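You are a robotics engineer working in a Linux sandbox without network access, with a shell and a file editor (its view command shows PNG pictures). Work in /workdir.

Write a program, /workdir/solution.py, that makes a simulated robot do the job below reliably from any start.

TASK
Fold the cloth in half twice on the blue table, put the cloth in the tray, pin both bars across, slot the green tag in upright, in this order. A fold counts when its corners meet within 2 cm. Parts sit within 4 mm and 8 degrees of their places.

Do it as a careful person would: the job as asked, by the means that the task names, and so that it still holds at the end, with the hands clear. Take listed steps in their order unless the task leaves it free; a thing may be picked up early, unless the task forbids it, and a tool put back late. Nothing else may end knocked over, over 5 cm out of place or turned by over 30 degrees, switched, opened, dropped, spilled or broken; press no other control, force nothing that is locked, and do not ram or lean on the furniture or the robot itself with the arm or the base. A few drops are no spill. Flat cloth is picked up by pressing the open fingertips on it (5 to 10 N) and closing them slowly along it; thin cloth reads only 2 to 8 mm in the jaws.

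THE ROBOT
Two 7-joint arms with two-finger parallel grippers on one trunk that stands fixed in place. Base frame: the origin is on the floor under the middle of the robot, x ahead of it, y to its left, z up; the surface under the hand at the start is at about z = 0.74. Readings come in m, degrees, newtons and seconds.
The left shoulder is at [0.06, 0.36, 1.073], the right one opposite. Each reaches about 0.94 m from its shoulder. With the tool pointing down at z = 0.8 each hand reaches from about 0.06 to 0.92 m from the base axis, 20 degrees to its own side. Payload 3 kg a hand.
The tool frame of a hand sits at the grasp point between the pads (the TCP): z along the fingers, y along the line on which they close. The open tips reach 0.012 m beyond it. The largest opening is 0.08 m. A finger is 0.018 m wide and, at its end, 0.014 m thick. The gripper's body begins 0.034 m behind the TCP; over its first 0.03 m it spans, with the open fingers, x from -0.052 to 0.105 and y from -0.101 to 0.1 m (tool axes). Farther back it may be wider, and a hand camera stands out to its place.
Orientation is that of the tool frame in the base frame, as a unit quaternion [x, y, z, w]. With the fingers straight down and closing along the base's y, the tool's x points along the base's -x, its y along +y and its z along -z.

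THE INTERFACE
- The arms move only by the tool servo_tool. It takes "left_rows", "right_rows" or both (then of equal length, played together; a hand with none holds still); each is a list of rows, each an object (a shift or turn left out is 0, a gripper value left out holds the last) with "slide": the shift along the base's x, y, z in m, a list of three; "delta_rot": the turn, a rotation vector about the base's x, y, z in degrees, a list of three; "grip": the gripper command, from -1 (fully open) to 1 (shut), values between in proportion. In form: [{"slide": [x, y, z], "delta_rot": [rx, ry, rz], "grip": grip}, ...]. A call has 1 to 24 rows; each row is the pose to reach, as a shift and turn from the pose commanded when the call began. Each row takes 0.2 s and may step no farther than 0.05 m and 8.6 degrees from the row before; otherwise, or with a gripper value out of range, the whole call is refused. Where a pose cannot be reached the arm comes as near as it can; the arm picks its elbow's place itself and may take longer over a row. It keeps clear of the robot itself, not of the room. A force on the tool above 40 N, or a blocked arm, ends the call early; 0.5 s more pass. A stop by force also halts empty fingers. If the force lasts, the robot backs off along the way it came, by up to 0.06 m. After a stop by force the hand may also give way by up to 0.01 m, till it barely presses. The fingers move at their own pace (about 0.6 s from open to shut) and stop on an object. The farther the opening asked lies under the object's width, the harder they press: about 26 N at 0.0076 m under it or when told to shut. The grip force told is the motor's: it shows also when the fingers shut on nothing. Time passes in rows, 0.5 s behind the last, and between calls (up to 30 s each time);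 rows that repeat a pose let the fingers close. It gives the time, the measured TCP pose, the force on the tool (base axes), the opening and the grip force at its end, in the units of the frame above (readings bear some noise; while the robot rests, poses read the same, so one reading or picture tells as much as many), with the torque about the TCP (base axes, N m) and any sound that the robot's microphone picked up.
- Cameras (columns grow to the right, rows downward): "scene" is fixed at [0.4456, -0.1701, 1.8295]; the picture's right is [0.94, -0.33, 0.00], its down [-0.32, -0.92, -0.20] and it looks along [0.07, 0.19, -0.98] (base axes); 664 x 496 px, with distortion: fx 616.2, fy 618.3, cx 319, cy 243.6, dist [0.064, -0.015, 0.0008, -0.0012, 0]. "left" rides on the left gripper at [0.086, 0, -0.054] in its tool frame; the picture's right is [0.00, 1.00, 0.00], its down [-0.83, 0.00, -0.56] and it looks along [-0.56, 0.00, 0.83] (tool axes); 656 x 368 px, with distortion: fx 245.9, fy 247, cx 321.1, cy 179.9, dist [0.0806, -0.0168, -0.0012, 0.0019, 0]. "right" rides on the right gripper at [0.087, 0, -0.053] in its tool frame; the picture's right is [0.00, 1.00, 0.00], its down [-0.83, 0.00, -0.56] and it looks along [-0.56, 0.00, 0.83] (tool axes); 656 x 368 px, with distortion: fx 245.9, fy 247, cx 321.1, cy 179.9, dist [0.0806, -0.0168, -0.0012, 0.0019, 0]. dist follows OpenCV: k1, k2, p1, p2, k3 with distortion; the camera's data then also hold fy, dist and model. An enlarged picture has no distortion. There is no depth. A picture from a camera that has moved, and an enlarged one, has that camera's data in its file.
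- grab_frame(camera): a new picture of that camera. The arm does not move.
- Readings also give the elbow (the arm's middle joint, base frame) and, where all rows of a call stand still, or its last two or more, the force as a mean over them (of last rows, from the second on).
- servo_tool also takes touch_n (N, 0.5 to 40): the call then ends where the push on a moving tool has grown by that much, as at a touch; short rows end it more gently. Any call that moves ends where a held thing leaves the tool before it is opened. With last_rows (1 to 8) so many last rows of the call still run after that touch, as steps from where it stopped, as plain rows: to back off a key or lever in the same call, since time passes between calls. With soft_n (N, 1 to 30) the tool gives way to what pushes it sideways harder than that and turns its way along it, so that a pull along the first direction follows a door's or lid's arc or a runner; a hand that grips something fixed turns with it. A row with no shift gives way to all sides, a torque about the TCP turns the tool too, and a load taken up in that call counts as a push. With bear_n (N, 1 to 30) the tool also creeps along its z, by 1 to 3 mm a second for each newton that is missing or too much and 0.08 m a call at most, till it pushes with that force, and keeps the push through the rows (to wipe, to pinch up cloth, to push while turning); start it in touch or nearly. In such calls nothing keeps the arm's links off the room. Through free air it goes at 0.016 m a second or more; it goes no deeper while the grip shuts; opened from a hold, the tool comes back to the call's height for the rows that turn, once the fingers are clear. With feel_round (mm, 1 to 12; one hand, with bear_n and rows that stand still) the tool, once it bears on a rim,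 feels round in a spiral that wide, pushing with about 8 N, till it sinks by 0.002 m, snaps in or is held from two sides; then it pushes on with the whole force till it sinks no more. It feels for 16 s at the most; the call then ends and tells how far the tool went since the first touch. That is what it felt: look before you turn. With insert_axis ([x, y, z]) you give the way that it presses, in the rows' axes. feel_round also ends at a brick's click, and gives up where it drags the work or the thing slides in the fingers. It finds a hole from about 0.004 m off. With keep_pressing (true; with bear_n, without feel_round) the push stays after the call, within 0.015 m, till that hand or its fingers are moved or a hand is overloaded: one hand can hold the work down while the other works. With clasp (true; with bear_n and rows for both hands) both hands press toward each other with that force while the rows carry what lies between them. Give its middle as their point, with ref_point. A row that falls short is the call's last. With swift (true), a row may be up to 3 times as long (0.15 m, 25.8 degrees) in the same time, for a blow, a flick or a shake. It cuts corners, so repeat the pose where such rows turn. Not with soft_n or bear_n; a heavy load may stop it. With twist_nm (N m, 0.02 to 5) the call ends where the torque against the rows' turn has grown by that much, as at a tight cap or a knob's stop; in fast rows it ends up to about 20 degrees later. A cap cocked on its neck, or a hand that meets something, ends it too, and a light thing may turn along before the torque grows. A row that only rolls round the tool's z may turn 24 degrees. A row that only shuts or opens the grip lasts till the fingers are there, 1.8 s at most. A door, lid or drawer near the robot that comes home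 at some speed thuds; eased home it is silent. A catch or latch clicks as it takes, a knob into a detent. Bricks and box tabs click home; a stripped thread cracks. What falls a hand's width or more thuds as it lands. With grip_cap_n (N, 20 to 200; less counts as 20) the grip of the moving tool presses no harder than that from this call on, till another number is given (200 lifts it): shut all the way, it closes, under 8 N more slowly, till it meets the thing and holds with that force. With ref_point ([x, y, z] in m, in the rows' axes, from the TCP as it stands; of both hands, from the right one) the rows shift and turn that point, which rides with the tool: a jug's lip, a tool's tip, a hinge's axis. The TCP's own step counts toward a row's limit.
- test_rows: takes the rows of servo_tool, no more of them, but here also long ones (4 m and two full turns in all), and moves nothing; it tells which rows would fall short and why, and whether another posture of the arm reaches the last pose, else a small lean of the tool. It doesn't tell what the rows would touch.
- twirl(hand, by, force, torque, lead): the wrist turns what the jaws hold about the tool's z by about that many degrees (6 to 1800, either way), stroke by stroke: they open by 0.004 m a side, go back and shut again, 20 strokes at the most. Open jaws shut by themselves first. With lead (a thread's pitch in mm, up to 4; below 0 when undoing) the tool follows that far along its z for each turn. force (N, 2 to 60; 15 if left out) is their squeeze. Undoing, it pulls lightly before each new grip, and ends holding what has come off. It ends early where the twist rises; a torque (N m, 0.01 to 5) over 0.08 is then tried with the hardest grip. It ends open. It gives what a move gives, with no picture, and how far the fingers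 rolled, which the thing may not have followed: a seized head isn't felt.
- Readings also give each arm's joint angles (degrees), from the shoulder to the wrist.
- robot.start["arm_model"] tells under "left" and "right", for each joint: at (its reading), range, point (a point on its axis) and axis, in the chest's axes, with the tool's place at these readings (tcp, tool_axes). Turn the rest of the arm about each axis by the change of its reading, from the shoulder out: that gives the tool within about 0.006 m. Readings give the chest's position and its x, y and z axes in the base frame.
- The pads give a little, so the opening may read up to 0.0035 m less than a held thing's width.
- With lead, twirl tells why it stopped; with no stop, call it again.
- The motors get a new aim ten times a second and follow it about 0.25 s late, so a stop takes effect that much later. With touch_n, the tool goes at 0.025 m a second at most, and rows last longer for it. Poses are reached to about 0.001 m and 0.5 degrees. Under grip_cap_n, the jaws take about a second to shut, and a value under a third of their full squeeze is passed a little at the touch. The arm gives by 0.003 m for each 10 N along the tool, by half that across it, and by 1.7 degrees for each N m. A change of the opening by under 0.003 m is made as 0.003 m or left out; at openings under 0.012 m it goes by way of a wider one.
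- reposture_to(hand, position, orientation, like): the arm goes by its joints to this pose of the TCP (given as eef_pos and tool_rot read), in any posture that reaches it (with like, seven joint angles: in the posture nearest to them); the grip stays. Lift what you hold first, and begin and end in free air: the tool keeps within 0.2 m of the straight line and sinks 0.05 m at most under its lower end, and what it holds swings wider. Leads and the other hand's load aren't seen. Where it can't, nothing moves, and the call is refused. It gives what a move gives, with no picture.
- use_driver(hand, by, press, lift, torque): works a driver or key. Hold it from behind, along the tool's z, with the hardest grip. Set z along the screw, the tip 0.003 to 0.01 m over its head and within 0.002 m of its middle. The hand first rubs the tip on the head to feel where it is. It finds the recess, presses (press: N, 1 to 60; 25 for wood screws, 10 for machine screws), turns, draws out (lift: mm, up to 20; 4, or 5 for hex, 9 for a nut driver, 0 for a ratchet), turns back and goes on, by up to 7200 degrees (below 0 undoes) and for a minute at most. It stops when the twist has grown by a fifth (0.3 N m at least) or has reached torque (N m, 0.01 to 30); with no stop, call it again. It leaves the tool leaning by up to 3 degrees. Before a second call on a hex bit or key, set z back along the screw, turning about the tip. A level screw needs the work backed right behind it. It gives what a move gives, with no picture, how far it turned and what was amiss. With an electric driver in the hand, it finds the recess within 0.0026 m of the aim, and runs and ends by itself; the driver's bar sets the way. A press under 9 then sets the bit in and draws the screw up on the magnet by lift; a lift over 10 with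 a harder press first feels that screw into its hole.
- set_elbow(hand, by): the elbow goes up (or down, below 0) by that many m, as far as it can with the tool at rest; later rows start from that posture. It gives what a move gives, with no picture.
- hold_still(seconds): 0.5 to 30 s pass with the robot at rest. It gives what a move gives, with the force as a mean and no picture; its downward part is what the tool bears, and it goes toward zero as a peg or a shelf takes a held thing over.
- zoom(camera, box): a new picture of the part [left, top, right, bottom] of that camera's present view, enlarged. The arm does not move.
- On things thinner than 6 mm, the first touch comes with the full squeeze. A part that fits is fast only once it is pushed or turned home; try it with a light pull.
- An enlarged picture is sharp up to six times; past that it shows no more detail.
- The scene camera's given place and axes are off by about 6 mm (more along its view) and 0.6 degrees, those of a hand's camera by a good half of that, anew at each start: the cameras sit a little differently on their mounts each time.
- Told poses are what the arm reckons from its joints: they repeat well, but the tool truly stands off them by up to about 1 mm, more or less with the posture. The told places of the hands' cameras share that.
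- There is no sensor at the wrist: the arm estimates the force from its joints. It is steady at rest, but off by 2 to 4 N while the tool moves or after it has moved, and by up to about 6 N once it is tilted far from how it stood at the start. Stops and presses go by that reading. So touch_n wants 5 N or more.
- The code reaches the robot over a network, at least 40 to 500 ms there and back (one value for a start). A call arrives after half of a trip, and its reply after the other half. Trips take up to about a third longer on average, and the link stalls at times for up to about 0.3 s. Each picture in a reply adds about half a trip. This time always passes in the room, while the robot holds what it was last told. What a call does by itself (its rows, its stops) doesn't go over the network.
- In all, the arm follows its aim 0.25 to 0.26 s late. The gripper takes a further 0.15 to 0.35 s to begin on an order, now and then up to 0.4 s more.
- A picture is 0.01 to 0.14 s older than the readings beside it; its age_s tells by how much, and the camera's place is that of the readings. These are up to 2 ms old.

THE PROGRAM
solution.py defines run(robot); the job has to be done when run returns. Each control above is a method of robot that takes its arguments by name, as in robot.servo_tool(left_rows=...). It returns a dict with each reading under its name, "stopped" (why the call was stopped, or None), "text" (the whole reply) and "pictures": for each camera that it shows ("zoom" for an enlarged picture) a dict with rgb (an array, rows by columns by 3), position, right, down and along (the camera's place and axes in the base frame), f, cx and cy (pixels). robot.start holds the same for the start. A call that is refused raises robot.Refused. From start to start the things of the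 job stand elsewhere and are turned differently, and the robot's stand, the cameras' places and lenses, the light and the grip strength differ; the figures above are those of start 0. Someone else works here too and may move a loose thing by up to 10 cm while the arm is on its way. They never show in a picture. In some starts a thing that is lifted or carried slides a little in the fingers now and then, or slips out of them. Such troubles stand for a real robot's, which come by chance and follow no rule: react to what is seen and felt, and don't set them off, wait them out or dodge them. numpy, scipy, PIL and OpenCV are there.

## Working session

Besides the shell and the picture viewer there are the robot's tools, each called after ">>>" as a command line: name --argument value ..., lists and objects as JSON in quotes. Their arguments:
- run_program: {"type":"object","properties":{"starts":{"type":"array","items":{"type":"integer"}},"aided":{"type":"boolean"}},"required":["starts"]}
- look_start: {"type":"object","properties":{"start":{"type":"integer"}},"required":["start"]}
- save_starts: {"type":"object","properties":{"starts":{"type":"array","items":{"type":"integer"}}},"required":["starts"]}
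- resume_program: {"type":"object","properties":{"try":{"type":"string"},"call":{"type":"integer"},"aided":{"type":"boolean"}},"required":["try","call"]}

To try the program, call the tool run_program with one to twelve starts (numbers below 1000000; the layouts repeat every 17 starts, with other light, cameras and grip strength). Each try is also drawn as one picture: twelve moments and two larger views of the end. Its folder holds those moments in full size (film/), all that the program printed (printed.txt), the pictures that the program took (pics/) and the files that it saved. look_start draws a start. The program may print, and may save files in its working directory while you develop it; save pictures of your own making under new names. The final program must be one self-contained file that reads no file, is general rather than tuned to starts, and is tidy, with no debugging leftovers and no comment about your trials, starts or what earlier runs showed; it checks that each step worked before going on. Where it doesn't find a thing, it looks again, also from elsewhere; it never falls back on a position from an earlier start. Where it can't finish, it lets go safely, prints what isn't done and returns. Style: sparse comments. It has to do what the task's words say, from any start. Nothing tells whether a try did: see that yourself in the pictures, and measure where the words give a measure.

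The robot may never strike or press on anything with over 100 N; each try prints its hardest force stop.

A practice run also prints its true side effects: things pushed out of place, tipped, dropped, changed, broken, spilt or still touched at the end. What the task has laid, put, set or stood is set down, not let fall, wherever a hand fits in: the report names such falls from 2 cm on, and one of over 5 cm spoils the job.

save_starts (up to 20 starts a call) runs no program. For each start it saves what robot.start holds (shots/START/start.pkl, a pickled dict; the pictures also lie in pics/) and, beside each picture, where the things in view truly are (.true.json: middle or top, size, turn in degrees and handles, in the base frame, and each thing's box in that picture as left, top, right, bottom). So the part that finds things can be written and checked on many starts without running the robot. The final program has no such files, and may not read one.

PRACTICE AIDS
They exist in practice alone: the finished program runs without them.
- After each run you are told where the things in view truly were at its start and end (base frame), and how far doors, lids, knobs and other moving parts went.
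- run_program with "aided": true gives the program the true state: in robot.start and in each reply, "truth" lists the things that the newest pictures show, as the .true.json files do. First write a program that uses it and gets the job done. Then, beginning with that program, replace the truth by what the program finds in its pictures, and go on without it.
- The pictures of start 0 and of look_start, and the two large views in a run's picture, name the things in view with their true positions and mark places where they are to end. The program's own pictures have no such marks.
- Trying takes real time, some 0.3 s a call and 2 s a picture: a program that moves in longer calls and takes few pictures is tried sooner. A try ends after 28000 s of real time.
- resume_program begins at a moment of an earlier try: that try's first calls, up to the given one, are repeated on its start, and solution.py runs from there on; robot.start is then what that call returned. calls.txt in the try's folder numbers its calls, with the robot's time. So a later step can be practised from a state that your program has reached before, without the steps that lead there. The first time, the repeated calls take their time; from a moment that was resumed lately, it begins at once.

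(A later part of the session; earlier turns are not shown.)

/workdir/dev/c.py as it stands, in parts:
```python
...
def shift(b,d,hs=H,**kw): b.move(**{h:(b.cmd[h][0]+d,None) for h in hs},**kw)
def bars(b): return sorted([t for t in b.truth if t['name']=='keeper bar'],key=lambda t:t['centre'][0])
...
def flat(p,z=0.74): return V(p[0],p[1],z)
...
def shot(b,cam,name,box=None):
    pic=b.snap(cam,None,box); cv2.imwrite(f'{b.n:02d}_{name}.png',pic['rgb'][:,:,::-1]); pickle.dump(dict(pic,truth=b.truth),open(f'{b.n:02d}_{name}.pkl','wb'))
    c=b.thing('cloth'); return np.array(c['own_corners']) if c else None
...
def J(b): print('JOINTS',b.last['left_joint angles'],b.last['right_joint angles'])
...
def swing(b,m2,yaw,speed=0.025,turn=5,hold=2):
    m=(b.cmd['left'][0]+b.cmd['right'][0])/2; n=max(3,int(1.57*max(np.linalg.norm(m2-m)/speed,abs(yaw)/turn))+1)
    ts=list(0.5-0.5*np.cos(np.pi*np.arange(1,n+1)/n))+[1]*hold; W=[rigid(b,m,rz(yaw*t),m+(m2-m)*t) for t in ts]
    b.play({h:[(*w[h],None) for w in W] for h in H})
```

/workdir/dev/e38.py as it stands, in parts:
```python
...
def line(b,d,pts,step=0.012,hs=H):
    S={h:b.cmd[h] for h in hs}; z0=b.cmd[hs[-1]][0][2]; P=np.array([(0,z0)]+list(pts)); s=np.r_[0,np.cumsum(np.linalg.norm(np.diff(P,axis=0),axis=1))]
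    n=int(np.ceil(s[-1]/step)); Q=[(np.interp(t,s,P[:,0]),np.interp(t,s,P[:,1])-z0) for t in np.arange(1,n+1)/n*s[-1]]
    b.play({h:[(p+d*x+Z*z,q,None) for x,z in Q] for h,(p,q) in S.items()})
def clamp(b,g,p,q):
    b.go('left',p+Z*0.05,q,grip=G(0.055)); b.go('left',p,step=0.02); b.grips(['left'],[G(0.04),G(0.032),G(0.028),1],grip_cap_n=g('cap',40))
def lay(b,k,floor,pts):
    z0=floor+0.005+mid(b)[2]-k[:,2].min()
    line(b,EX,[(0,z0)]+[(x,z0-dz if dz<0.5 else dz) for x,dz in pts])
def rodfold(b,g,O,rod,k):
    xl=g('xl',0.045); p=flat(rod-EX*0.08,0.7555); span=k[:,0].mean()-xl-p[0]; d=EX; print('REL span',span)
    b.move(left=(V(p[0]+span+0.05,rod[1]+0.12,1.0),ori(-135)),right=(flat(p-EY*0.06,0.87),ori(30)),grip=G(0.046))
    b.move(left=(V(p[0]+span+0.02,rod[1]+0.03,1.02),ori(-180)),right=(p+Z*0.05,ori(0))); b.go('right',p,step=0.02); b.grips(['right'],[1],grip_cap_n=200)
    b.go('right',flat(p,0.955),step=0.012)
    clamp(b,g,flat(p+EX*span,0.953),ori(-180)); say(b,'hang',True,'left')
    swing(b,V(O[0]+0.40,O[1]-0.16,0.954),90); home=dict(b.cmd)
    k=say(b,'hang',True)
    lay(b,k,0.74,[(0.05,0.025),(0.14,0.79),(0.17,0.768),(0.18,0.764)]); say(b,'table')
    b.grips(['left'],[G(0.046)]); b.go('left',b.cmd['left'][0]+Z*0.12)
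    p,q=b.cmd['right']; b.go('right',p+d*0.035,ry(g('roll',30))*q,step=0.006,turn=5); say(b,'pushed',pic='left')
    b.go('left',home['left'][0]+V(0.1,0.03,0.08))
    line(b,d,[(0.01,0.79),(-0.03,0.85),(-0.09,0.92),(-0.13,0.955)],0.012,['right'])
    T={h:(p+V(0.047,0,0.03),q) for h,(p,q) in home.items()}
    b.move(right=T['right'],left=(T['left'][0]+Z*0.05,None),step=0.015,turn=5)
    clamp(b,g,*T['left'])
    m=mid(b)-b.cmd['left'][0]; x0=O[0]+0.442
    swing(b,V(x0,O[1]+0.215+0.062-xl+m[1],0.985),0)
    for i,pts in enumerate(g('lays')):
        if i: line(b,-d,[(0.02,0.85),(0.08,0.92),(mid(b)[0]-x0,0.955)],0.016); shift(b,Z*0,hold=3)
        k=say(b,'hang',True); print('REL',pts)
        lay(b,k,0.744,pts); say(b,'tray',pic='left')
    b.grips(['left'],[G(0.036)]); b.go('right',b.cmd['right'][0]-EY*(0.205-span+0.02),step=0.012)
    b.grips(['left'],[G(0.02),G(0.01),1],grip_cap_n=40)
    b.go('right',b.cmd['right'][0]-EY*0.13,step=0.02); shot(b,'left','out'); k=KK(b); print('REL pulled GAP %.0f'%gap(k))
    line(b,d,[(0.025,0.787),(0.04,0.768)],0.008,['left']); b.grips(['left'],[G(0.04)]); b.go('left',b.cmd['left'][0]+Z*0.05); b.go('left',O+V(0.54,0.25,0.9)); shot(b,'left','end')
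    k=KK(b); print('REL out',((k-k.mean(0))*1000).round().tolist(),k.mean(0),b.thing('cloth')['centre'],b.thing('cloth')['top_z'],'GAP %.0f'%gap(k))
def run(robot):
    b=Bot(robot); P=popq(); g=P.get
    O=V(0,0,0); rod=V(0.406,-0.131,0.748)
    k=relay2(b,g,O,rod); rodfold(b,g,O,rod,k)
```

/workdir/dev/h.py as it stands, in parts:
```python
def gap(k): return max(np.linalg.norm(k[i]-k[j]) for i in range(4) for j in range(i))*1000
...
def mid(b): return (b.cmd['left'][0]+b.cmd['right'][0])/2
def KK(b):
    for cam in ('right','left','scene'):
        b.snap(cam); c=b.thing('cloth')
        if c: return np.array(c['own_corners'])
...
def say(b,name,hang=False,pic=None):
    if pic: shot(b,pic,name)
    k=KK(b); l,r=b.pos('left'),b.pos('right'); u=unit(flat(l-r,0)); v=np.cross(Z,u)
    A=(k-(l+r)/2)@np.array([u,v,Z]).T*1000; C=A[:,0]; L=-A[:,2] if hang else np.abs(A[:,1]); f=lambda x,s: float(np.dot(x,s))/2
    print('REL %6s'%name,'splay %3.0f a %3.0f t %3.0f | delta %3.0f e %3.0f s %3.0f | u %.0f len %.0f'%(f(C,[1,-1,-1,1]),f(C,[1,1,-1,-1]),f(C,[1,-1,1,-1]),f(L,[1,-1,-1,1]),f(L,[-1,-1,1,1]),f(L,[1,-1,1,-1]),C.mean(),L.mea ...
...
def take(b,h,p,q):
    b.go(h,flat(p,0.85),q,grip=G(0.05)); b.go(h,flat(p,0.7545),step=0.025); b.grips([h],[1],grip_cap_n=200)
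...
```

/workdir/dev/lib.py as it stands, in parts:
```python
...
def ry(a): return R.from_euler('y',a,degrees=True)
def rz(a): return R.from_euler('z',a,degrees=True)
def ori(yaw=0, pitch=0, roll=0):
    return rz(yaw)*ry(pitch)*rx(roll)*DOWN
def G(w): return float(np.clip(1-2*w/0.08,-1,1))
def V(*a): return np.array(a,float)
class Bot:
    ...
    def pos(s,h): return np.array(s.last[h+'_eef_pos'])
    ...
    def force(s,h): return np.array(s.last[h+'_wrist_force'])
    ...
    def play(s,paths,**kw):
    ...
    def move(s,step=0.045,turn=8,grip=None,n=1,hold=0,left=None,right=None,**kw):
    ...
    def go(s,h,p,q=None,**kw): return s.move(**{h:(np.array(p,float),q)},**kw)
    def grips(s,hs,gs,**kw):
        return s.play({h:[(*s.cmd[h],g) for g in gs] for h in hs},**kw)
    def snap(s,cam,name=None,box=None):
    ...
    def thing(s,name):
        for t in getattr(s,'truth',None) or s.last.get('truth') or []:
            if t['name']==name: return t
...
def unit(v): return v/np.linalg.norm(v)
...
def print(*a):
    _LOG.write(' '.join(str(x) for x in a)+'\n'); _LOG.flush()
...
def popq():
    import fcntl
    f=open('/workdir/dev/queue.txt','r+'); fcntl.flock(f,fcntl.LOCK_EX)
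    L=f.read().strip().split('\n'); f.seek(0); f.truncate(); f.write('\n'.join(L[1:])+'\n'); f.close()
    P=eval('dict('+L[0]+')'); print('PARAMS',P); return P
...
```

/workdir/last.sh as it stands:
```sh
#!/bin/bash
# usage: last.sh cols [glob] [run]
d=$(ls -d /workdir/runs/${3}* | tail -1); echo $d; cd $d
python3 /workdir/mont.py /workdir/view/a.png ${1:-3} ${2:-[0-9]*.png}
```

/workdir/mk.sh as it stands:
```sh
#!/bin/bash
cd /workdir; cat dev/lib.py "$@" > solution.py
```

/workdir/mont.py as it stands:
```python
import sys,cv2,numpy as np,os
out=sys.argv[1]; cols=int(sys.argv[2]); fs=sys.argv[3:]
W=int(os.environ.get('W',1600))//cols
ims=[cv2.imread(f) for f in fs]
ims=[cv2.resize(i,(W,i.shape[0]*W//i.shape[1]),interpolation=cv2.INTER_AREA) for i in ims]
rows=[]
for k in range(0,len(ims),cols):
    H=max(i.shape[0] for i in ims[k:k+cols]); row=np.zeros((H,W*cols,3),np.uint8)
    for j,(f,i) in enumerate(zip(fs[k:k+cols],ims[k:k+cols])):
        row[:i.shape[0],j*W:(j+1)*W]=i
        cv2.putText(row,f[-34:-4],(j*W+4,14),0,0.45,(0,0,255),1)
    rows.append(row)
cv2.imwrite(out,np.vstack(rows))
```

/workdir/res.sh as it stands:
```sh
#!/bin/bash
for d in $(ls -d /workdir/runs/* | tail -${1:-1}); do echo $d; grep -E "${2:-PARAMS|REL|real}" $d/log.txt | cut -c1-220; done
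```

View /workdir/view/a.png

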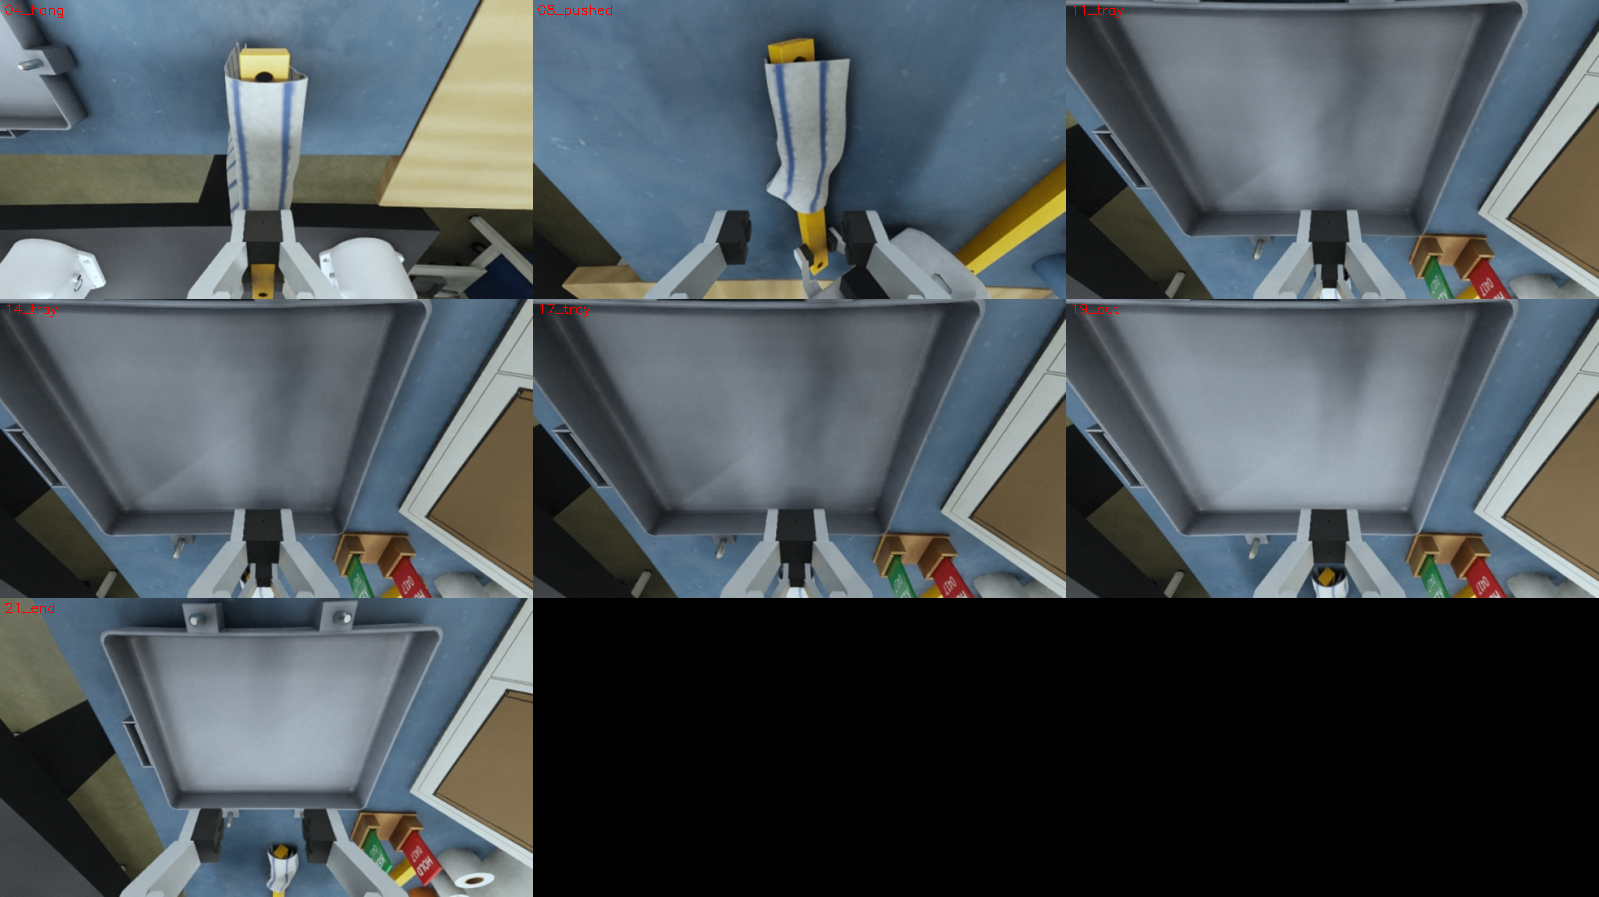

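```bash
cd /workdir; python3 - <<'E'
s=open('dev/e38.py').read()
s=s[:s.index('def clamp')]+'''def lay(b,k,floor,pts):
    z0=floor+0.005+mid(b)[2]-k[:,2].min()
    line(b,EX,[(0,z0)]+[(x,z0-dz if dz<0.5 else dz) for x,dz in pts])
def weight(b,g,O,rod,xl):
    h='right'; b.move(left=(O+V(0.45,0.2,0.95),None),right=(O+V(0.72,-0.2,0.93),ori(90)),grip=G(0.05)); b.snap(h)
    t=max(bars(b),key=lambda t:t['centre'][0]); yaw=t['yaw']%180
    take(b,h,V(*t['centre']),ori(yaw)); b.go(h,b.cmd[h][0]+Z*0.06,step=0.02)
    e=V(xl,rod[1],0.7545+0.0195); b.go(h,e+Z*0.04,ori(0),step=0.03); b.go(h,e,step=0.01); print('REL F',b.force(h))
    b.grips([h],[G(0.046)]); b.go(h,e+Z*0.06); shot(b,h,'weight'); print('REL bars',[(t['centre'],t['yaw']) for t in bars(b)])
def grasp(b,g,T):
    b.move(**{h:(p+Z*0.05,q) for h,(p,q) in T.items()},grip=G(0.046)); b.move(**T,step=0.015); b.grips(['right'],[1],grip_cap_n=200)
    b.grips(['left'],[G(0.04),G(0.034),G(0.028),1],grip_cap_n=g('cap',40))
def rodfold(b,g,O,rod,k):
    xl=g('xl',0.04); x=k[:,0].mean()-xl; weight(b,g,O,rod,x)
    p=flat(rod-EX*0.095,0.7555); span=x-p[0]; d=EX; print('REL span',span)
    b.move(left=(V(x+0.04,rod[1]+0.12,0.87),ori(-150)),right=(flat(p,0.85),ori(0)),grip=G(0.046))
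    grasp(b,g,dict(left=(V(x,rod[1],0.757),ori(-180)),right=(p,ori(0)))); say(b,'held',pic='left')
    shift(b,Z*0.195,step=0.012); swing(b,V(O[0]+0.40,O[1]-0.16,0.951),90)
    for i in range(g('n',1)):
        k=say(b,'hang',True)
        lay(b,k,0.74,[(0.05,0.025),(0.14,0.79),(0.17,0.768),(0.18,0.7605)]); say(b,'table'); T=dict(b.cmd)
        b.grips(H,[G(0.046)]); shift(b,Z*0.1); say(b,'free',pic='left'); print('REL bars',[(t['centre'],t['yaw']) for t in bars(b)])
        grasp(b,g,T); say(b,'again')
        line(b,-d,[(0.05,0.81),(0.12,0.88),(0.18,0.955)],0.016); shift(b,Z*0,hold=2)
    shift(b,Z*0.03,step=0.015)
    m=mid(b)-b.cmd['left'][0]; x0=O[0]+0.442
    swing(b,V(x0,O[1]+0.215+0.062-xl+m[1],0.985),0)
    for i,pts in enumerate(g('lays')):
        if i: line(b,-d,[(0.02,0.85),(0.08,0.92),(mid(b)[0]-x0,0.955)],0.016); shift(b,Z*0,hold=3)
        k=say(b,'hang',True); print('REL',pts)
        lay(b,k,0.744,pts); say(b,'tray',pic='left')
    b.grips(['left'],[G(0.04)]); b.go('left',b.cmd['left'][0]+Z*0.019); b.grips(['left'],[1],grip_cap_n=200); b.go('left',b.cmd['left'][0]+Z*0.02,step=0.01); b.go('left',b.cmd['left'][0]+V(-0.03,0.04,0.05)); say(b,'off',pic='left')
    line(b,d,[(0.03,0.812)],0.008,['right'])
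    b.go('right',b.cmd['right'][0]-EY*0.22,step=0.015); shot(b,'left','end')
    k=KK(b); print('REL out',((k-k.mean(0))*1000).round().tolist(),k.mean(0),b.thing('cloth')['centre'],b.thing('cloth')['top_z'],'GAP %.0f'%gap(k))
'''+s[s.index('def run(robot)'):]
open('dev/e39.py','w').write(s)
E
./mk.sh dev/c.py dev/h.py dev/e39.py; echo "dy=-0.010,n=2,lays=[[(0.04,0.025),(0.13,0.812)],[(0.055,0.025),(0.14,0.812)]]" > dev/queue.txt
```

```text
(no output)
```

>>> resume_program --try "051_start0" --call 35 --aided true

```text
start 0: the program ran to its end; ended at 206 s after 79 calls; force stops 0; side effects: ks bar is still touched; ks bar is still touched; picture: runs/058_start0/film.png
truly, at the start (base frame, m): cloth middle [0.53, -0.129, 0.741], its own corners [[0.395, 0.058, 0.741], [0.396, -0.302, 0.742], [0.656, -0.311, 0.741], [0.655, 0.049, 0.741]], 100% lying open; blue table top [0.649, 0.315, 0.74], turned -90.0 degrees; tray top [0.545, 0.215, 0.744], turned -90.0 degrees; keeper bar middle [0.703, -0.179, 0.748], turned -86.0 degrees; keeper bar middle [0.805, -0.166, 0.748], turned -99.0 degrees; green tag middle [0.705, 0.03, 0.78], turned -90.0 degrees; tray middle [0.539, 0.215, 0.767], turned -90.0 degrees; leaflet middle [0.843, 0.325, 0.873], turned -90.0 degrees; swatch pad middle [0.6, 0.415, 0.752], turned -180.0 degrees; binding roll middle [0.46, 0.415, 0.756], turned 90.0 degrees; red tag middle [0.765, 0.03, 0.78], turned -90.0 degrees; brown mailer right inner wall middle [0.52, 0.514, 0.741], turned to 0.0 degrees (shut 90.0, open 0.0); brown mailer right wall top middle [0.52, 0.545, 0.741], turned to 0.0 degrees (shut 90.0, open 0.0); brown mailer right back ear middle [0.612, 0.582, 0.741], turned to 0.0 degrees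 (shut 90.0, open 0.0); brown mailer right outer wall middle [0.52, 0.578, 0.741], turned to 0.0 degrees (shut 90.0, open 0.0)
truly, at the end (base frame, m): cloth middle [0.552, 0.221, 0.751], its own corners [[0.468, 0.273, 0.749], [0.462, 0.283, 0.748], [0.469, 0.294, 0.745], [0.482, 0.273, 0.75]], 28% lying open; blue table top [0.649, 0.315, 0.74], turned -90.0 degrees; keeper bar middle [0.55, -0.044, 0.827], turned -91.0 degrees; keeper bar middle [0.521, 0.282, 0.919], turned -90.0 degrees; green tag middle [0.705, 0.03, 0.78], turned -90.0 degrees; tray middle [0.539, 0.215, 0.767], turned -90.0 degrees; red tag middle [0.765, 0.03, 0.78], turned -90.0 degrees; brown mailer right inner wall middle [0.52, 0.514, 0.741], turned to 0.0 degrees (shut 90.0, open 0.0); leaflet middle [0.843, 0.325, 0.873], turned -90.0 degrees; label roll middle [0.89, -0.205, 0.76], turned 90.0 degrees; label roll middle [0.898, -0.13, 0.76], turned 90.0 degrees; label roll middle [0.89, -0.055, 0.76], turned 90.0 degrees; label roll middle [0.898, -0.28, 0.76], turned 90.0 degrees
truly, parts that move: brown mailer right inner wall turns from 90 (shut) to 0 (open) degrees: 0 at the start, 0 to 0 on the way, 0 at the end; brown mailer right wall top turns from 90 (shut) to 0 (open) degrees: 0 at the start, 0 to 0 on the way, 0 at the end; brown mailer right back ear turns from 90 (shut) to 0 (open) degrees: 0 at the start, 0 to 0 on the way, 0 at the end; brown mailer right outer wall turns from 90 (shut) to 0 (open) degrees: 0 at the start, 0 to 0 on the way, 0 at the end; brown mailer right front ear turns from 90 (shut) to 0 (open) degrees: -0 at the start, -0 to -0 on the way, -0 at the end
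```

```bash
cd /workdir; ./res.sh 1 "PARAMS|REL|>>|JOINTS"; ./last.sh 3
```

```text
/workdir/runs/058_start0
PARAMS {'dy': -0.01, 'n': 2, 'lays': [[(0.04, 0.025), (0.13, 0.812)], [(0.055, 0.025), (0.14, 0.812)]]}
REL  hang1 L [-3. 13.] R [-3. 11.] mean [ 550. -140.  761.] top 0.889 w 2.5 2.3
REL   over L [-2. 11.] R [ 1. 10.] mean [ 505. -141.  742.] top 0.771 w 39.5 40.3
REL F [-1.6  0.8  1.5]
REL bars [([0.406, -0.131, 0.748], 180.0), ([0.467, -0.131, 0.767], 180.0)]
REL span 0.15375
REL   held splay  22 a   1 t   3 | delta -24 e   3 s  10 | u 134 len 151 GAP 313 w 25.6 21.5 top 0.771
REL   hang splay  19 a  -1 t   6 | delta -24 e  -1 s   8 | u 121 len 157 flare 47 w 25.5 21.5 top 0.958
REL  table splay  28 a  -4 t   7 | delta   6 e  -3 s   0 | u 126 len 128 GAP 36 w 25.5 21.5 top 0.773
REL   free splay  28 a  -4 t   7 | delta   9 e  -2 s   0 | u 125 len 130 GAP 36 w 46.4 45.4 top 0.768
REL bars [([0.582, -0.141, 0.75], -89.0), ([0.582, -0.083, 0.77], -87.0)]
REL  again splay  26 a  -3 t   9 | delta   3 e  -7 s   6 | u 123 len 131 GAP 35 w 26.4 21.5 top 0.771
REL   hang splay   6 a   4 t   9 | delta -27 e   0 s   9 | u 122 len 158 flare 34 w 25.8 21.5 top 0.964
REL  table splay  12 a   1 t  11 | delta -16 e   1 s   1 | u 135 len 124 GAP 27 w 26.2 21.5 top 0.774
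REL   free splay  13 a   1 t  10 | delta -14 e   2 s   0 | u 134 len 124 GAP 27 w 46.4 45.4 top 0.773
REL bars [([0.581, -0.141, 0.75], -90.0), ([0.59, -0.082, 0.769], -83.0)]
REL  again splay  16 a   1 t  10 | delta -18 e   2 s   0 | u 137 len 122 GAP 31 w 25.5 21.5 top 0.773
REL   hang splay -13 a  -6 t   7 | delta -27 e  -7 s  11 | u 122 len 158 flare 28 w 25.5 21.5 top 0.988
REL [(0.04, 0.025), (0.13, 0.812)]
   >> ['right hand out of reach, approached as far as the arm can: row 17 (row 17: joint 1 at its end (1 is at the shoulder); short by 0.006 m and 0.0 degrees)']
REL   tray splay  -7 a  -7 t   7 | delta  -5 e -13 s  -0 | u 123 len 84 GAP 20 w 25.5 21.5 top 0.843
REL   hang splay -23 a  -3 t   3 | delta -24 e  -4 s  10 | u 120 len 160 flare 29 w 25.5 21.5 top 0.956
REL [(0.055, 0.025), (0.14, 0.812)]
   >> ['right hand out of reach, approached as far as the arm can: row 14 (row 14: joint 1 at its end (1 is at the shoulder); short by 0.003 m and 0.0 degrees)']
REL   tray splay -15 a  -6 t   6 | delta  -9 e -10 s   2 | u 119 len 83 GAP 24 w 25.5 21.7 top 0.849
REL    off splay -16 a  -5 t   5 | delta  -6 e -11 s   1 | u 108 len 51 GAP 23 w 21.5 21.5 top 0.848
   >> ['right hand out of reach, approached as far as the arm can: row 2 (row 2: joint 1, 2 at its end (1 is at the shoulder); short by 0.008 m and 0.0 degrees)']
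REL out [[-2.0, -8.0, 1.0], [-8.0, 2.0, 0.0], [-1.0, 13.0, -3.0], [12.0, -8.0, 2.0]] [0.4703 0.2808 0.748 ] [0.552, 0.221, 0.751] 0.781 GAP 25
/workdir/runs/058_start0
```

View /workdir/view/a.png

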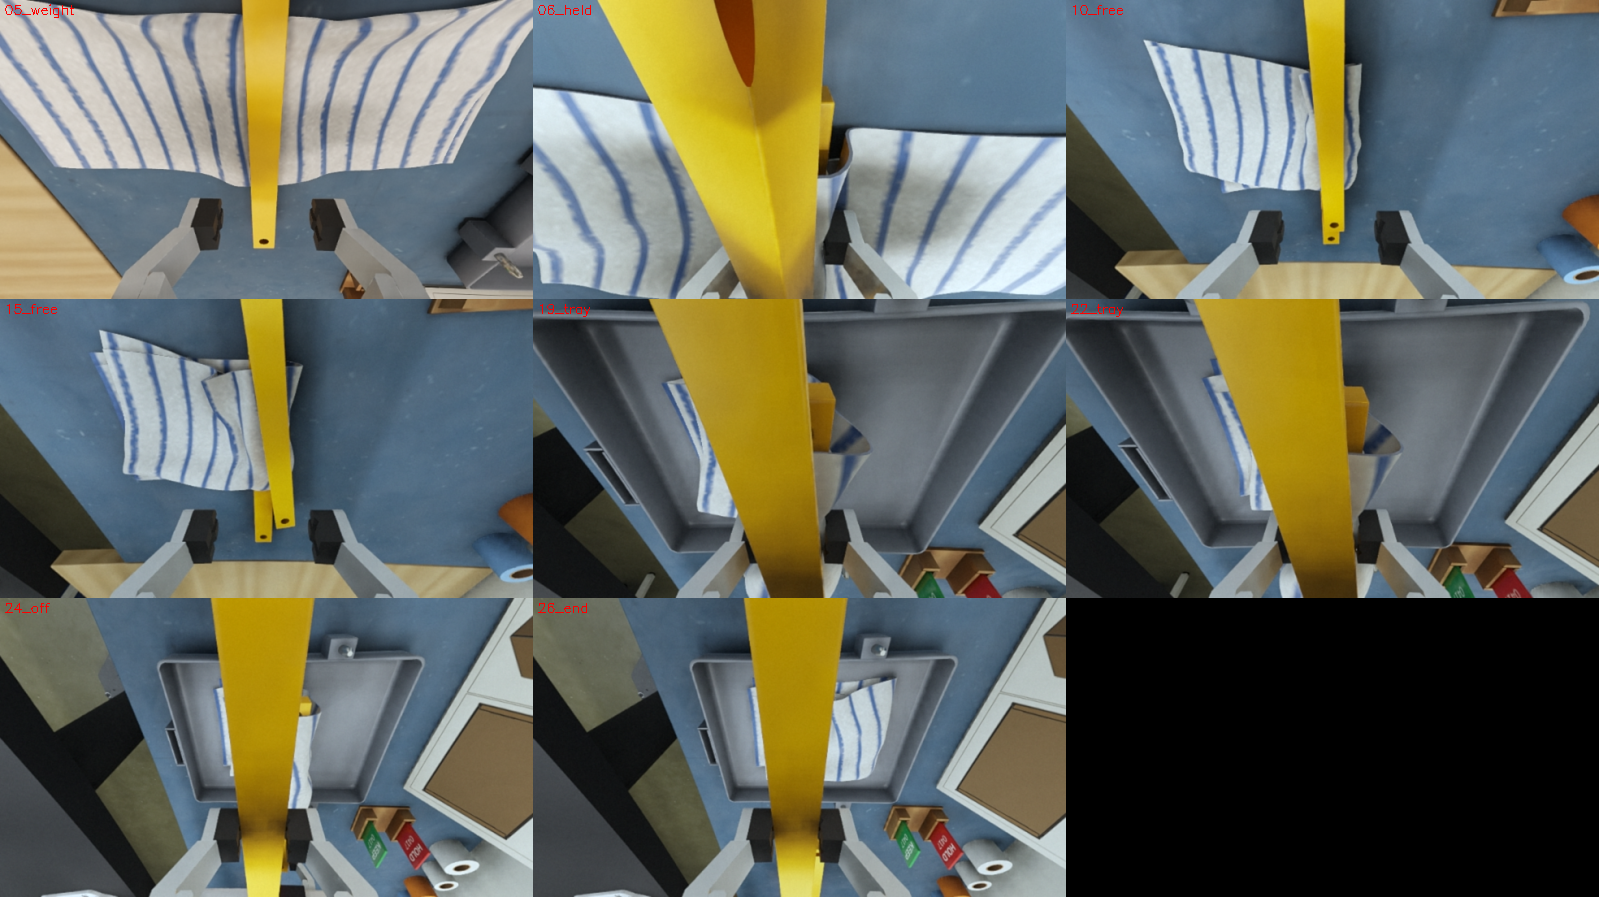

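```bash
cd /workdir; python3 - <<'E'
s=open('dev/e38.py').read()
s=s[:s.index('def clamp')]+'''def clamp(b,g,p,q):
    u=unit(flat(p-b.cmd['right'][0],0))
    b.go('left',p+Z*0.03+u*0.09,q,grip=G(0.06)); b.go('left',p+Z*0.03); b.go('left',p,step=0.02); b.grips(['left'],[G(0.04),G(0.032),G(0.028),1],grip_cap_n=g('cap',40))
def lay(b,k,floor,pts,step=0.012):
    z0=floor+0.005+mid(b)[2]-k[:,2].min(); S=dict(b.cmd); m=S['left'][0]+EY*0.0
    P=np.array([(0,m[2],0,0),(0,z0,0,0)]+[(x,z0-dz if dz<0.5 else dz,y,a) for x,dz,y,a in pts])
    s=np.r_[0,np.cumsum(np.linalg.norm(np.diff(P*[1,1,1,0.003],axis=0),axis=1))]; n=int(np.ceil(s[-1]/step))
    Q=[[np.interp(t,s,P[:,i]) for i in range(4)] for t in np.arange(1,n+1)/n*s[-1]]
    b.play({h:[(V(m[0]+x,m[1]+y,z)+rz(a).apply(p-m),rz(a)*q,None) for x,z,y,a in Q] for h,(p,q) in S.items()})
def elbow(b,h,by):
    b.last=b.r.set_elbow(hand=h,by=by); J(b); print('REL elbow',b.last[h+'_elbow'],b.last['stopped'],b.pos(h)-b.cmd[h][0])
def rodfold(b,g,O,rod,k):
    xl=g('xl',0.045); p=flat(rod-EX*0.085,0.7555); span=k[:,0].mean()-xl-p[0]; d=EX; print('REL span',span)
    b.move(left=(V(p[0]+span+0.08,rod[1]+0.12,0.98),ori(-135)),right=(flat(p-EY*0.06,0.87),ori(30)),grip=G(0.046))
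    b.move(left=(V(p[0]+span+0.1,rod[1],0.985),ori(-180,-6)),right=(p+Z*0.05,ori(0,-6))); b.go('right',p,step=0.02); b.grips(['right'],[1],grip_cap_n=200); J(b)
    b.go('right',flat(p,0.965),step=0.012); shot(b,'left','side')
    clamp(b,g,flat(p+EX*span,0.963),ori(-180,-6)); say(b,'hang',True)
    swing(b,V(O[0]+0.42,O[1]-0.14,0.964),90); home=dict(b.cmd); J(b); elbow(b,'right',0.3)
    for i,pts in enumerate(g('lays')):
        k=say(b,'hang',True); print('REL',pts)
        if i<2: shot(b,'left','hang',[240,20,400,140])
        lay(b,k,0.74,pts); say(b,'table',pic='left')
        b.move(**{h:(p+V(0.09,0,-0.085),q) for h,(p,q) in home.items()},step=0.016); b.move(**home,step=0.016,hold=3)
'''+s[s.index('def run(robot)'):]
open('dev/e40.py','w').write(s)
E
./mk.sh dev/c.py dev/h.py dev/e40.py; echo "dy=-0.018,lays=[[(0.05,0.025,0,0),(0.135,0.812,0,0)],[(0.05,0.025,0,0),(0.135,0.812,0,8)],[(0.05,0.025,0,0),(0.135,0.812,0.025,0)],[(0.05,0.025,0,0),(0.135,0.812,0,-8)],[(0.05,0.025,0,0),(0.135,0.812,-0.025,0)],[(0.05,0.025,0.025,0),(0.135,0.812,0.025,0)],[(0.05,0.025,-0.025,0),(0.135,0.812,-0.025,0)],[(0.035,0.025,0,0),(0.12,0.812,0,0)]]" > dev/queue.txt
```

```text
(no output)
```

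>>> resume_program --try "051_start0" --call 35 --aided true

```text
start 0: the program ran to its end; ended at 193 s after 71 calls; force stops 0; side effects: ks bar is still touched; ticking is still touched; picture: runs/059_start0/film.png
truly, at the start (base frame, m): cloth middle [0.53, -0.129, 0.741], its own corners [[0.395, 0.058, 0.741], [0.396, -0.302, 0.742], [0.656, -0.311, 0.741], [0.655, 0.049, 0.741]], 100% lying open; blue table top [0.649, 0.315, 0.74], turned -90.0 degrees; tray top [0.545, 0.215, 0.744], turned -90.0 degrees; keeper bar middle [0.703, -0.179, 0.748], turned -86.0 degrees; keeper bar middle [0.805, -0.166, 0.748], turned -99.0 degrees; green tag middle [0.705, 0.03, 0.78], turned -90.0 degrees; tray middle [0.539, 0.215, 0.767], turned -90.0 degrees; leaflet middle [0.843, 0.325, 0.873], turned -90.0 degrees; swatch pad middle [0.6, 0.415, 0.752], turned -180.0 degrees; binding roll middle [0.46, 0.415, 0.756], turned 90.0 degrees; red tag middle [0.765, 0.03, 0.78], turned -90.0 degrees; brown mailer right inner wall middle [0.52, 0.514, 0.741], turned to 0.0 degrees (shut 90.0, open 0.0); brown mailer right wall top middle [0.52, 0.545, 0.741], turned to 0.0 degrees (shut 90.0, open 0.0); brown mailer right back ear middle [0.612, 0.582, 0.741], turned to 0.0 degrees (shut 90.0, open 0.0); brown mailer right outer wall middle [0.52, 0.578, 0.741], turned to 0.0 degrees (shut 90.0, open 0.0)
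truly, at the end (base frame, m): cloth middle [0.422, -0.08, 0.888], its own corners [[0.396, -0.028, 0.812], [0.437, -0.024, 0.788], [0.439, -0.022, 0.78], [0.394, -0.021, 0.829]], 9% lying open; blue table top [0.649, 0.315, 0.74], turned -90.0 degrees; tray top [0.545, 0.215, 0.744], turned -90.0 degrees; keeper bar middle [0.421, -0.124, 0.956], turned -90.0 degrees; keeper bar middle [0.805, -0.166, 0.748], turned -99.0 degrees; green tag middle [0.705, 0.03, 0.78], turned -90.0 degrees; tray middle [0.539, 0.215, 0.767], turned -90.0 degrees; red tag middle [0.765, 0.03, 0.78], turned -90.0 degrees
truly, parts that move: brown mailer right inner wall turns from 90 (shut) to 0 (open) degrees: 0 at the start, 0 to 0 on the way, 0 at the end; brown mailer right wall top turns from 90 (shut) to 0 (open) degrees: 0 at the start, 0 to 0 on the way, 0 at the end; brown mailer right back ear turns from 90 (shut) to 0 (open) degrees: 0 at the start, 0 to 0 on the way, 0 at the end; brown mailer right outer wall turns from 90 (shut) to 0 (open) degrees: 0 at the start, 0 to 0 on the way, 0 at the end
```

```bash
cd /workdir; ./res.sh 1 "REL|>>|JOINTS"; ./last.sh 3
```

```text
/workdir/runs/059_start0
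REL  hang1 L [-2. 13.] R [-4. 11.] mean [ 548. -149.  761.] top 0.889 w 2.5 2.3
REL   over L [-1. 11.] R [1. 9.] mean [ 504. -149.  742.] top 0.771 w 39.5 40.3
REL span 0.13849999999999996
JOINTS [20.4, 38.0, 31.0, 81.0, -15.2, 70.0, -127.6] [54.1, 21.1, -21.9, 158.1, -58.1, -5.0, 91.9]
REL   hang splay  11 a  -7 t   2 | delta -38 e  -6 s  12 | u 117 len 162 flare 53 w 25.5 21.5 top 0.976
JOINTS [-6.8, 15.0, 57.0, 126.4, -13.1, 41.3, -31.9] [54.0, -22.5, -34.9, 156.6, -11.3, 40.5, -60.2]
JOINTS [-6.8, 15.0, 57.0, 126.3, -13.1, 41.3, -31.9] [42.9, -20.3, -23.0, 156.8, -3.8, 39.8, -65.7]
REL elbow [0.0539, -0.41, 1.3959] None [0.     0.0005 0.0001]
REL   hang splay   6 a  -6 t   3 | delta -37 e  -6 s  12 | u 115 len 162 flare 47 w 25.3 21.5 top 0.975
REL [(0.05, 0.025, 0, 0), (0.135, 0.812, 0, 0)]
REL  table splay   9 a  -7 t   5 | delta -14 e  -8 s   5 | u 117 len 100 GAP 27 w 25.3 21.5 top 0.825
REL   hang splay   2 a  -5 t   1 | delta -36 e  -5 s  12 | u 115 len 162 flare 44 w 25.3 21.5 top 0.976
REL [(0.05, 0.025, 0, 0), (0.135, 0.812, 0, 8)]
REL  table splay   4 a  -4 t   2 | delta  -9 e  -8 s   5 | u 127 len 92 GAP 19 w 25.3 21.5 top 0.825
REL   hang splay   1 a  -5 t  -1 | delta -37 e  -5 s  12 | u 116 len 162 flare 46 w 25.5 21.5 top 0.976
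REL [(0.05, 0.025, 0, 0), (0.135, 0.812, 0.025, 0)]
REL  table splay  10 a  -7 t  -2 | delta  -6 e  -8 s   5 | u 95 len 111 GAP 22 w 25.3 21.5 top 0.825
REL   hang splay  -0 a  -4 t  -1 | delta -37 e  -5 s  12 | u 115 len 162 flare 43 w 25.3 21.5 top 0.976
REL [(0.05, 0.025, 0, 0), (0.135, 0.812, 0, -8)]
REL  table splay   6 a  -7 t  -1 | delta  -8 e  -7 s   6 | u 101 len 107 GAP 20 w 25.3 21.5 top 0.825
REL   hang splay   0 a  -4 t  -1 | delta -37 e  -5 s  12 | u 115 len 162 flare 43 w 25.3 21.5 top 0.976
REL [(0.05, 0.025, 0, 0), (0.135, 0.812, -0.025, 0)]
REL  table splay  -2 a  -2 t   3 | delta -12 e  -6 s   4 | u 135 len 90 GAP 18 w 25.3 21.5 top 0.825
REL   hang splay  -1 a  -5 t  -1 | delta -37 e  -5 s  12 | u 115 len 162 flare 49 w 25.3 21.5 top 0.976
REL [(0.05, 0.025, 0.025, 0), (0.135, 0.812, 0.025, 0)]
REL  table splay  10 a  -3 t  -2 | delta -18 e  -5 s   5 | u 113 len 103 GAP 27 w 25.3 21.5 top 0.825
REL   hang splay  -1 a  -4 t  -0 | delta -37 e  -5 s  13 | u 116 len 162 flare 47 w 25.3 21.5 top 0.977
REL [(0.05, 0.025, -0.025, 0), (0.135, 0.812, -0.025, 0)]
REL  table splay  -6 a  -5 t   2 | delta  -3 e  -7 s   3 | u 120 len 99 GAP 12 w 25.3 21.5 top 0.825
REL   hang splay  -1 a  -4 t  -1 | delta -36 e  -5 s  12 | u 116 len 162 flare 47 w 25.3 21.5 top 0.977
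REL [(0.035, 0.025, 0, 0), (0.12, 0.812, 0, 0)]
REL  table splay   3 a  -4 t   1 | delta  -9 e  -7 s   3 | u 117 len 95 GAP 17 w 25.3 21.5 top 0.825
/workdir/runs/059_start0
```

View /workdir/view/a.png

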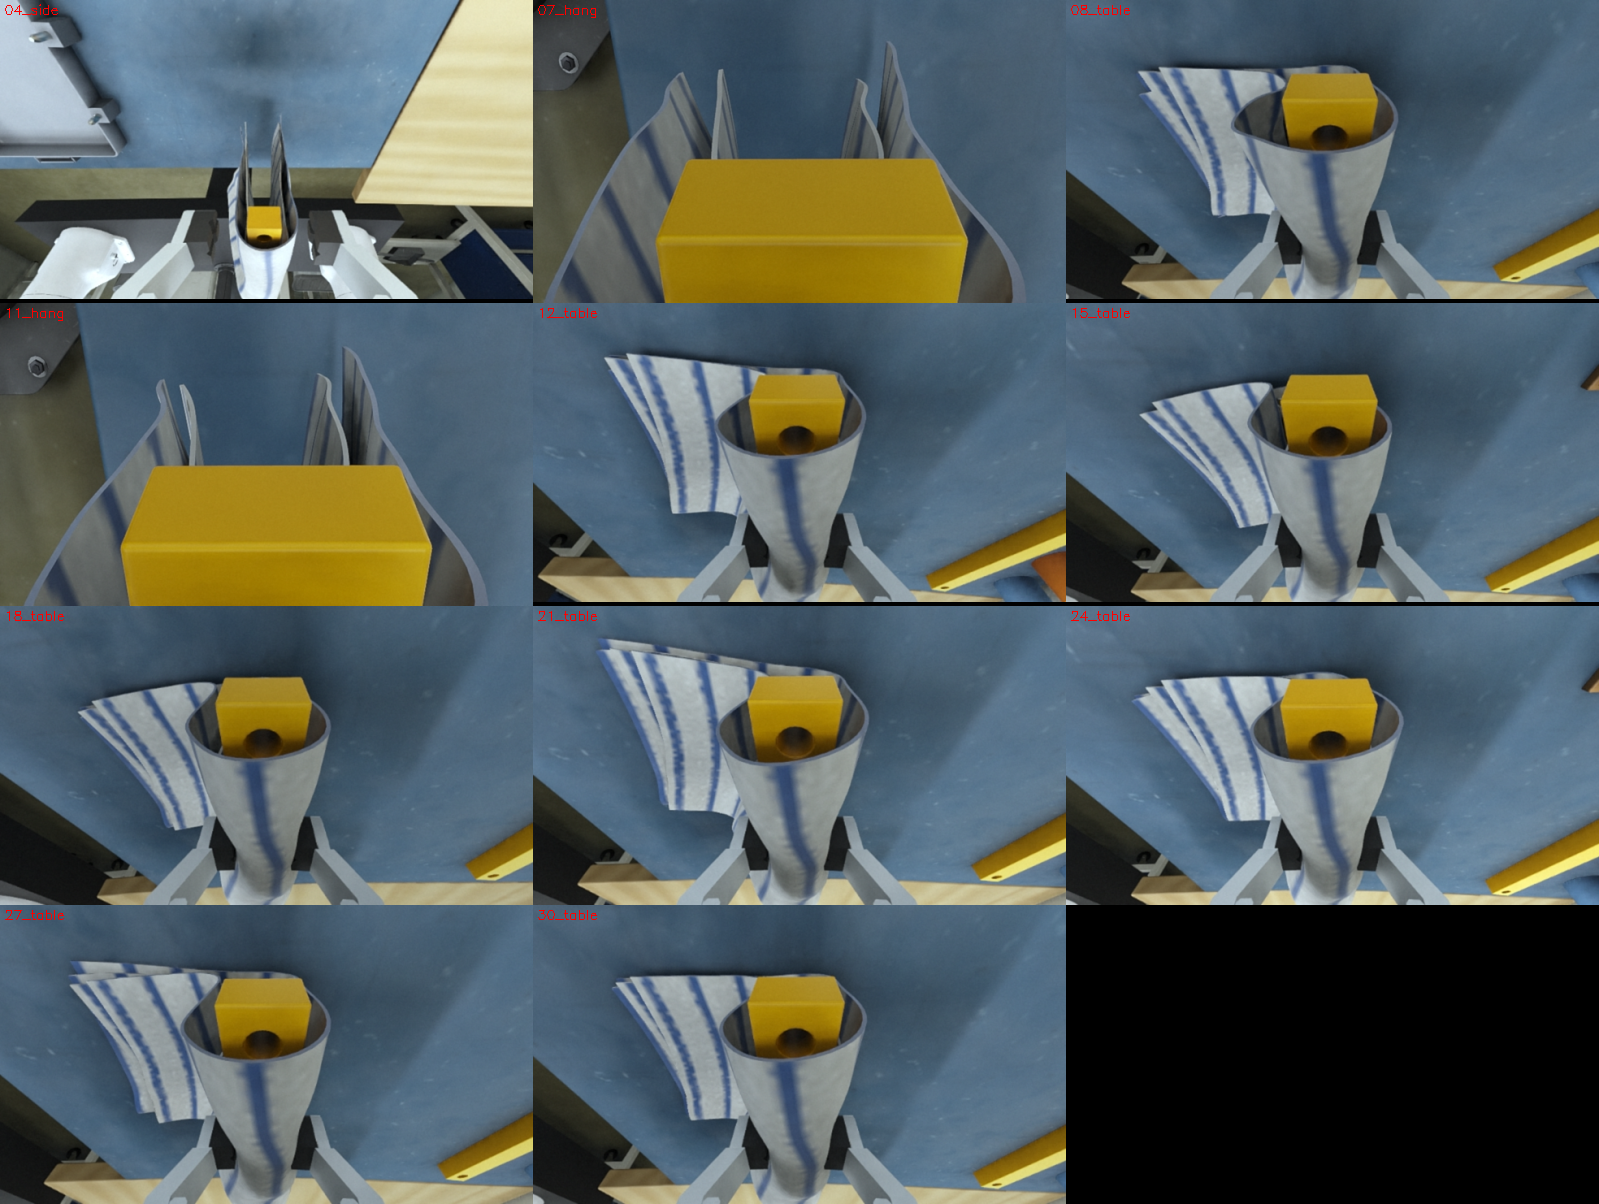

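```bash
cd /workdir; grep -n "set_elbow" runs/059_start0/calls.txt; python3 - <<'E'
s=open('dev/e40.py').read()
s=s[:s.index('def rodfold')]+'''def rolled(b,a): b.move(**{h:(p,ry(a)*ori(-90 if h=='left' else 90,-6)) for h,(p,q) in b.cmd.items()},turn=4,hold=2)
def run(robot):
    b=Bot(robot); P=popq(); g=P.get; home=dict(b.cmd); d=EX
    def up():
        b.move(**{h:(p+V(0.09,0,-0.085),None) for h,(p,q) in home.items()},step=0.016); b.move(**home,step=0.016,hold=2)
    k=say(b,'hang',True); lay(b,k,0.74,[(0.04,0.025,0,0),(0.12,0.812,0,0)]); up()
    for a,pts in g('lays'):
        rolled(b,a); k=say(b,'hang',True); print('REL',a,pts)
        lay(b,k,0.74,[p+(0,0) for p in pts]); say(b,'table'); up()
    for a,roll in g('ups'):
        rolled(b,a); k=say(b,'hang',True); print('REL',a,roll)
        lay(b,k,0.74,[p+(0,0) for p in g('tab')]); say(b,'table')
        b.grips(['left'],[G(0.05)]); b.go('left',b.cmd['left'][0]+V(0,0.03,0.1),home['left'][1]); k=say(b,'free')
        p,q=b.cmd['right']; sl=V(0,k[:,1].mean()-(p[1]+0.185),0); print('REL slide',sl[1])
        b.go('right',p+sl,step=0.01)
        b.go('right',flat(p+sl+d*0.035,0.765),ry(roll)*home['right'][1],step=0.006,turn=5); say(b,'pushed',pic='left')
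        b.go('left',home['left'][0]+V(0.05,0.1,0.03))
        line(b,d,[(0.01,0.79),(-0.03,0.85),(-0.09,0.92),(-0.13,0.96)],0.012,['right'])
        b.move(right=home['right'],step=0.015,turn=5)
        clamp(b,g,*home['left']); k=say(b,'hang0',True)
'''
open('dev/e41.py','w').write(s)
E
./mk.sh dev/c.py dev/h.py dev/e41.py; echo "lays=[(-10,[(0.04,0.025),(0.125,0.812)]),(-20,[(0.04,0.025),(0.125,0.812)]),(0,[(0.02,0.025),(0.11,0.812)]),(-10,[(0.025,0.025),(0.115,0.812)]),(-15,[(0.05,0.025),(0.14,0.812)])],tab=[(0.04,0.025),(0.125,0.812),(0.155,0.78),(0.17,0.763)],ups=[(-12,30),(-12,20),(-12,25)]" > dev/queue.txt
```

```text
56:56 108.9 s set_elbow
```

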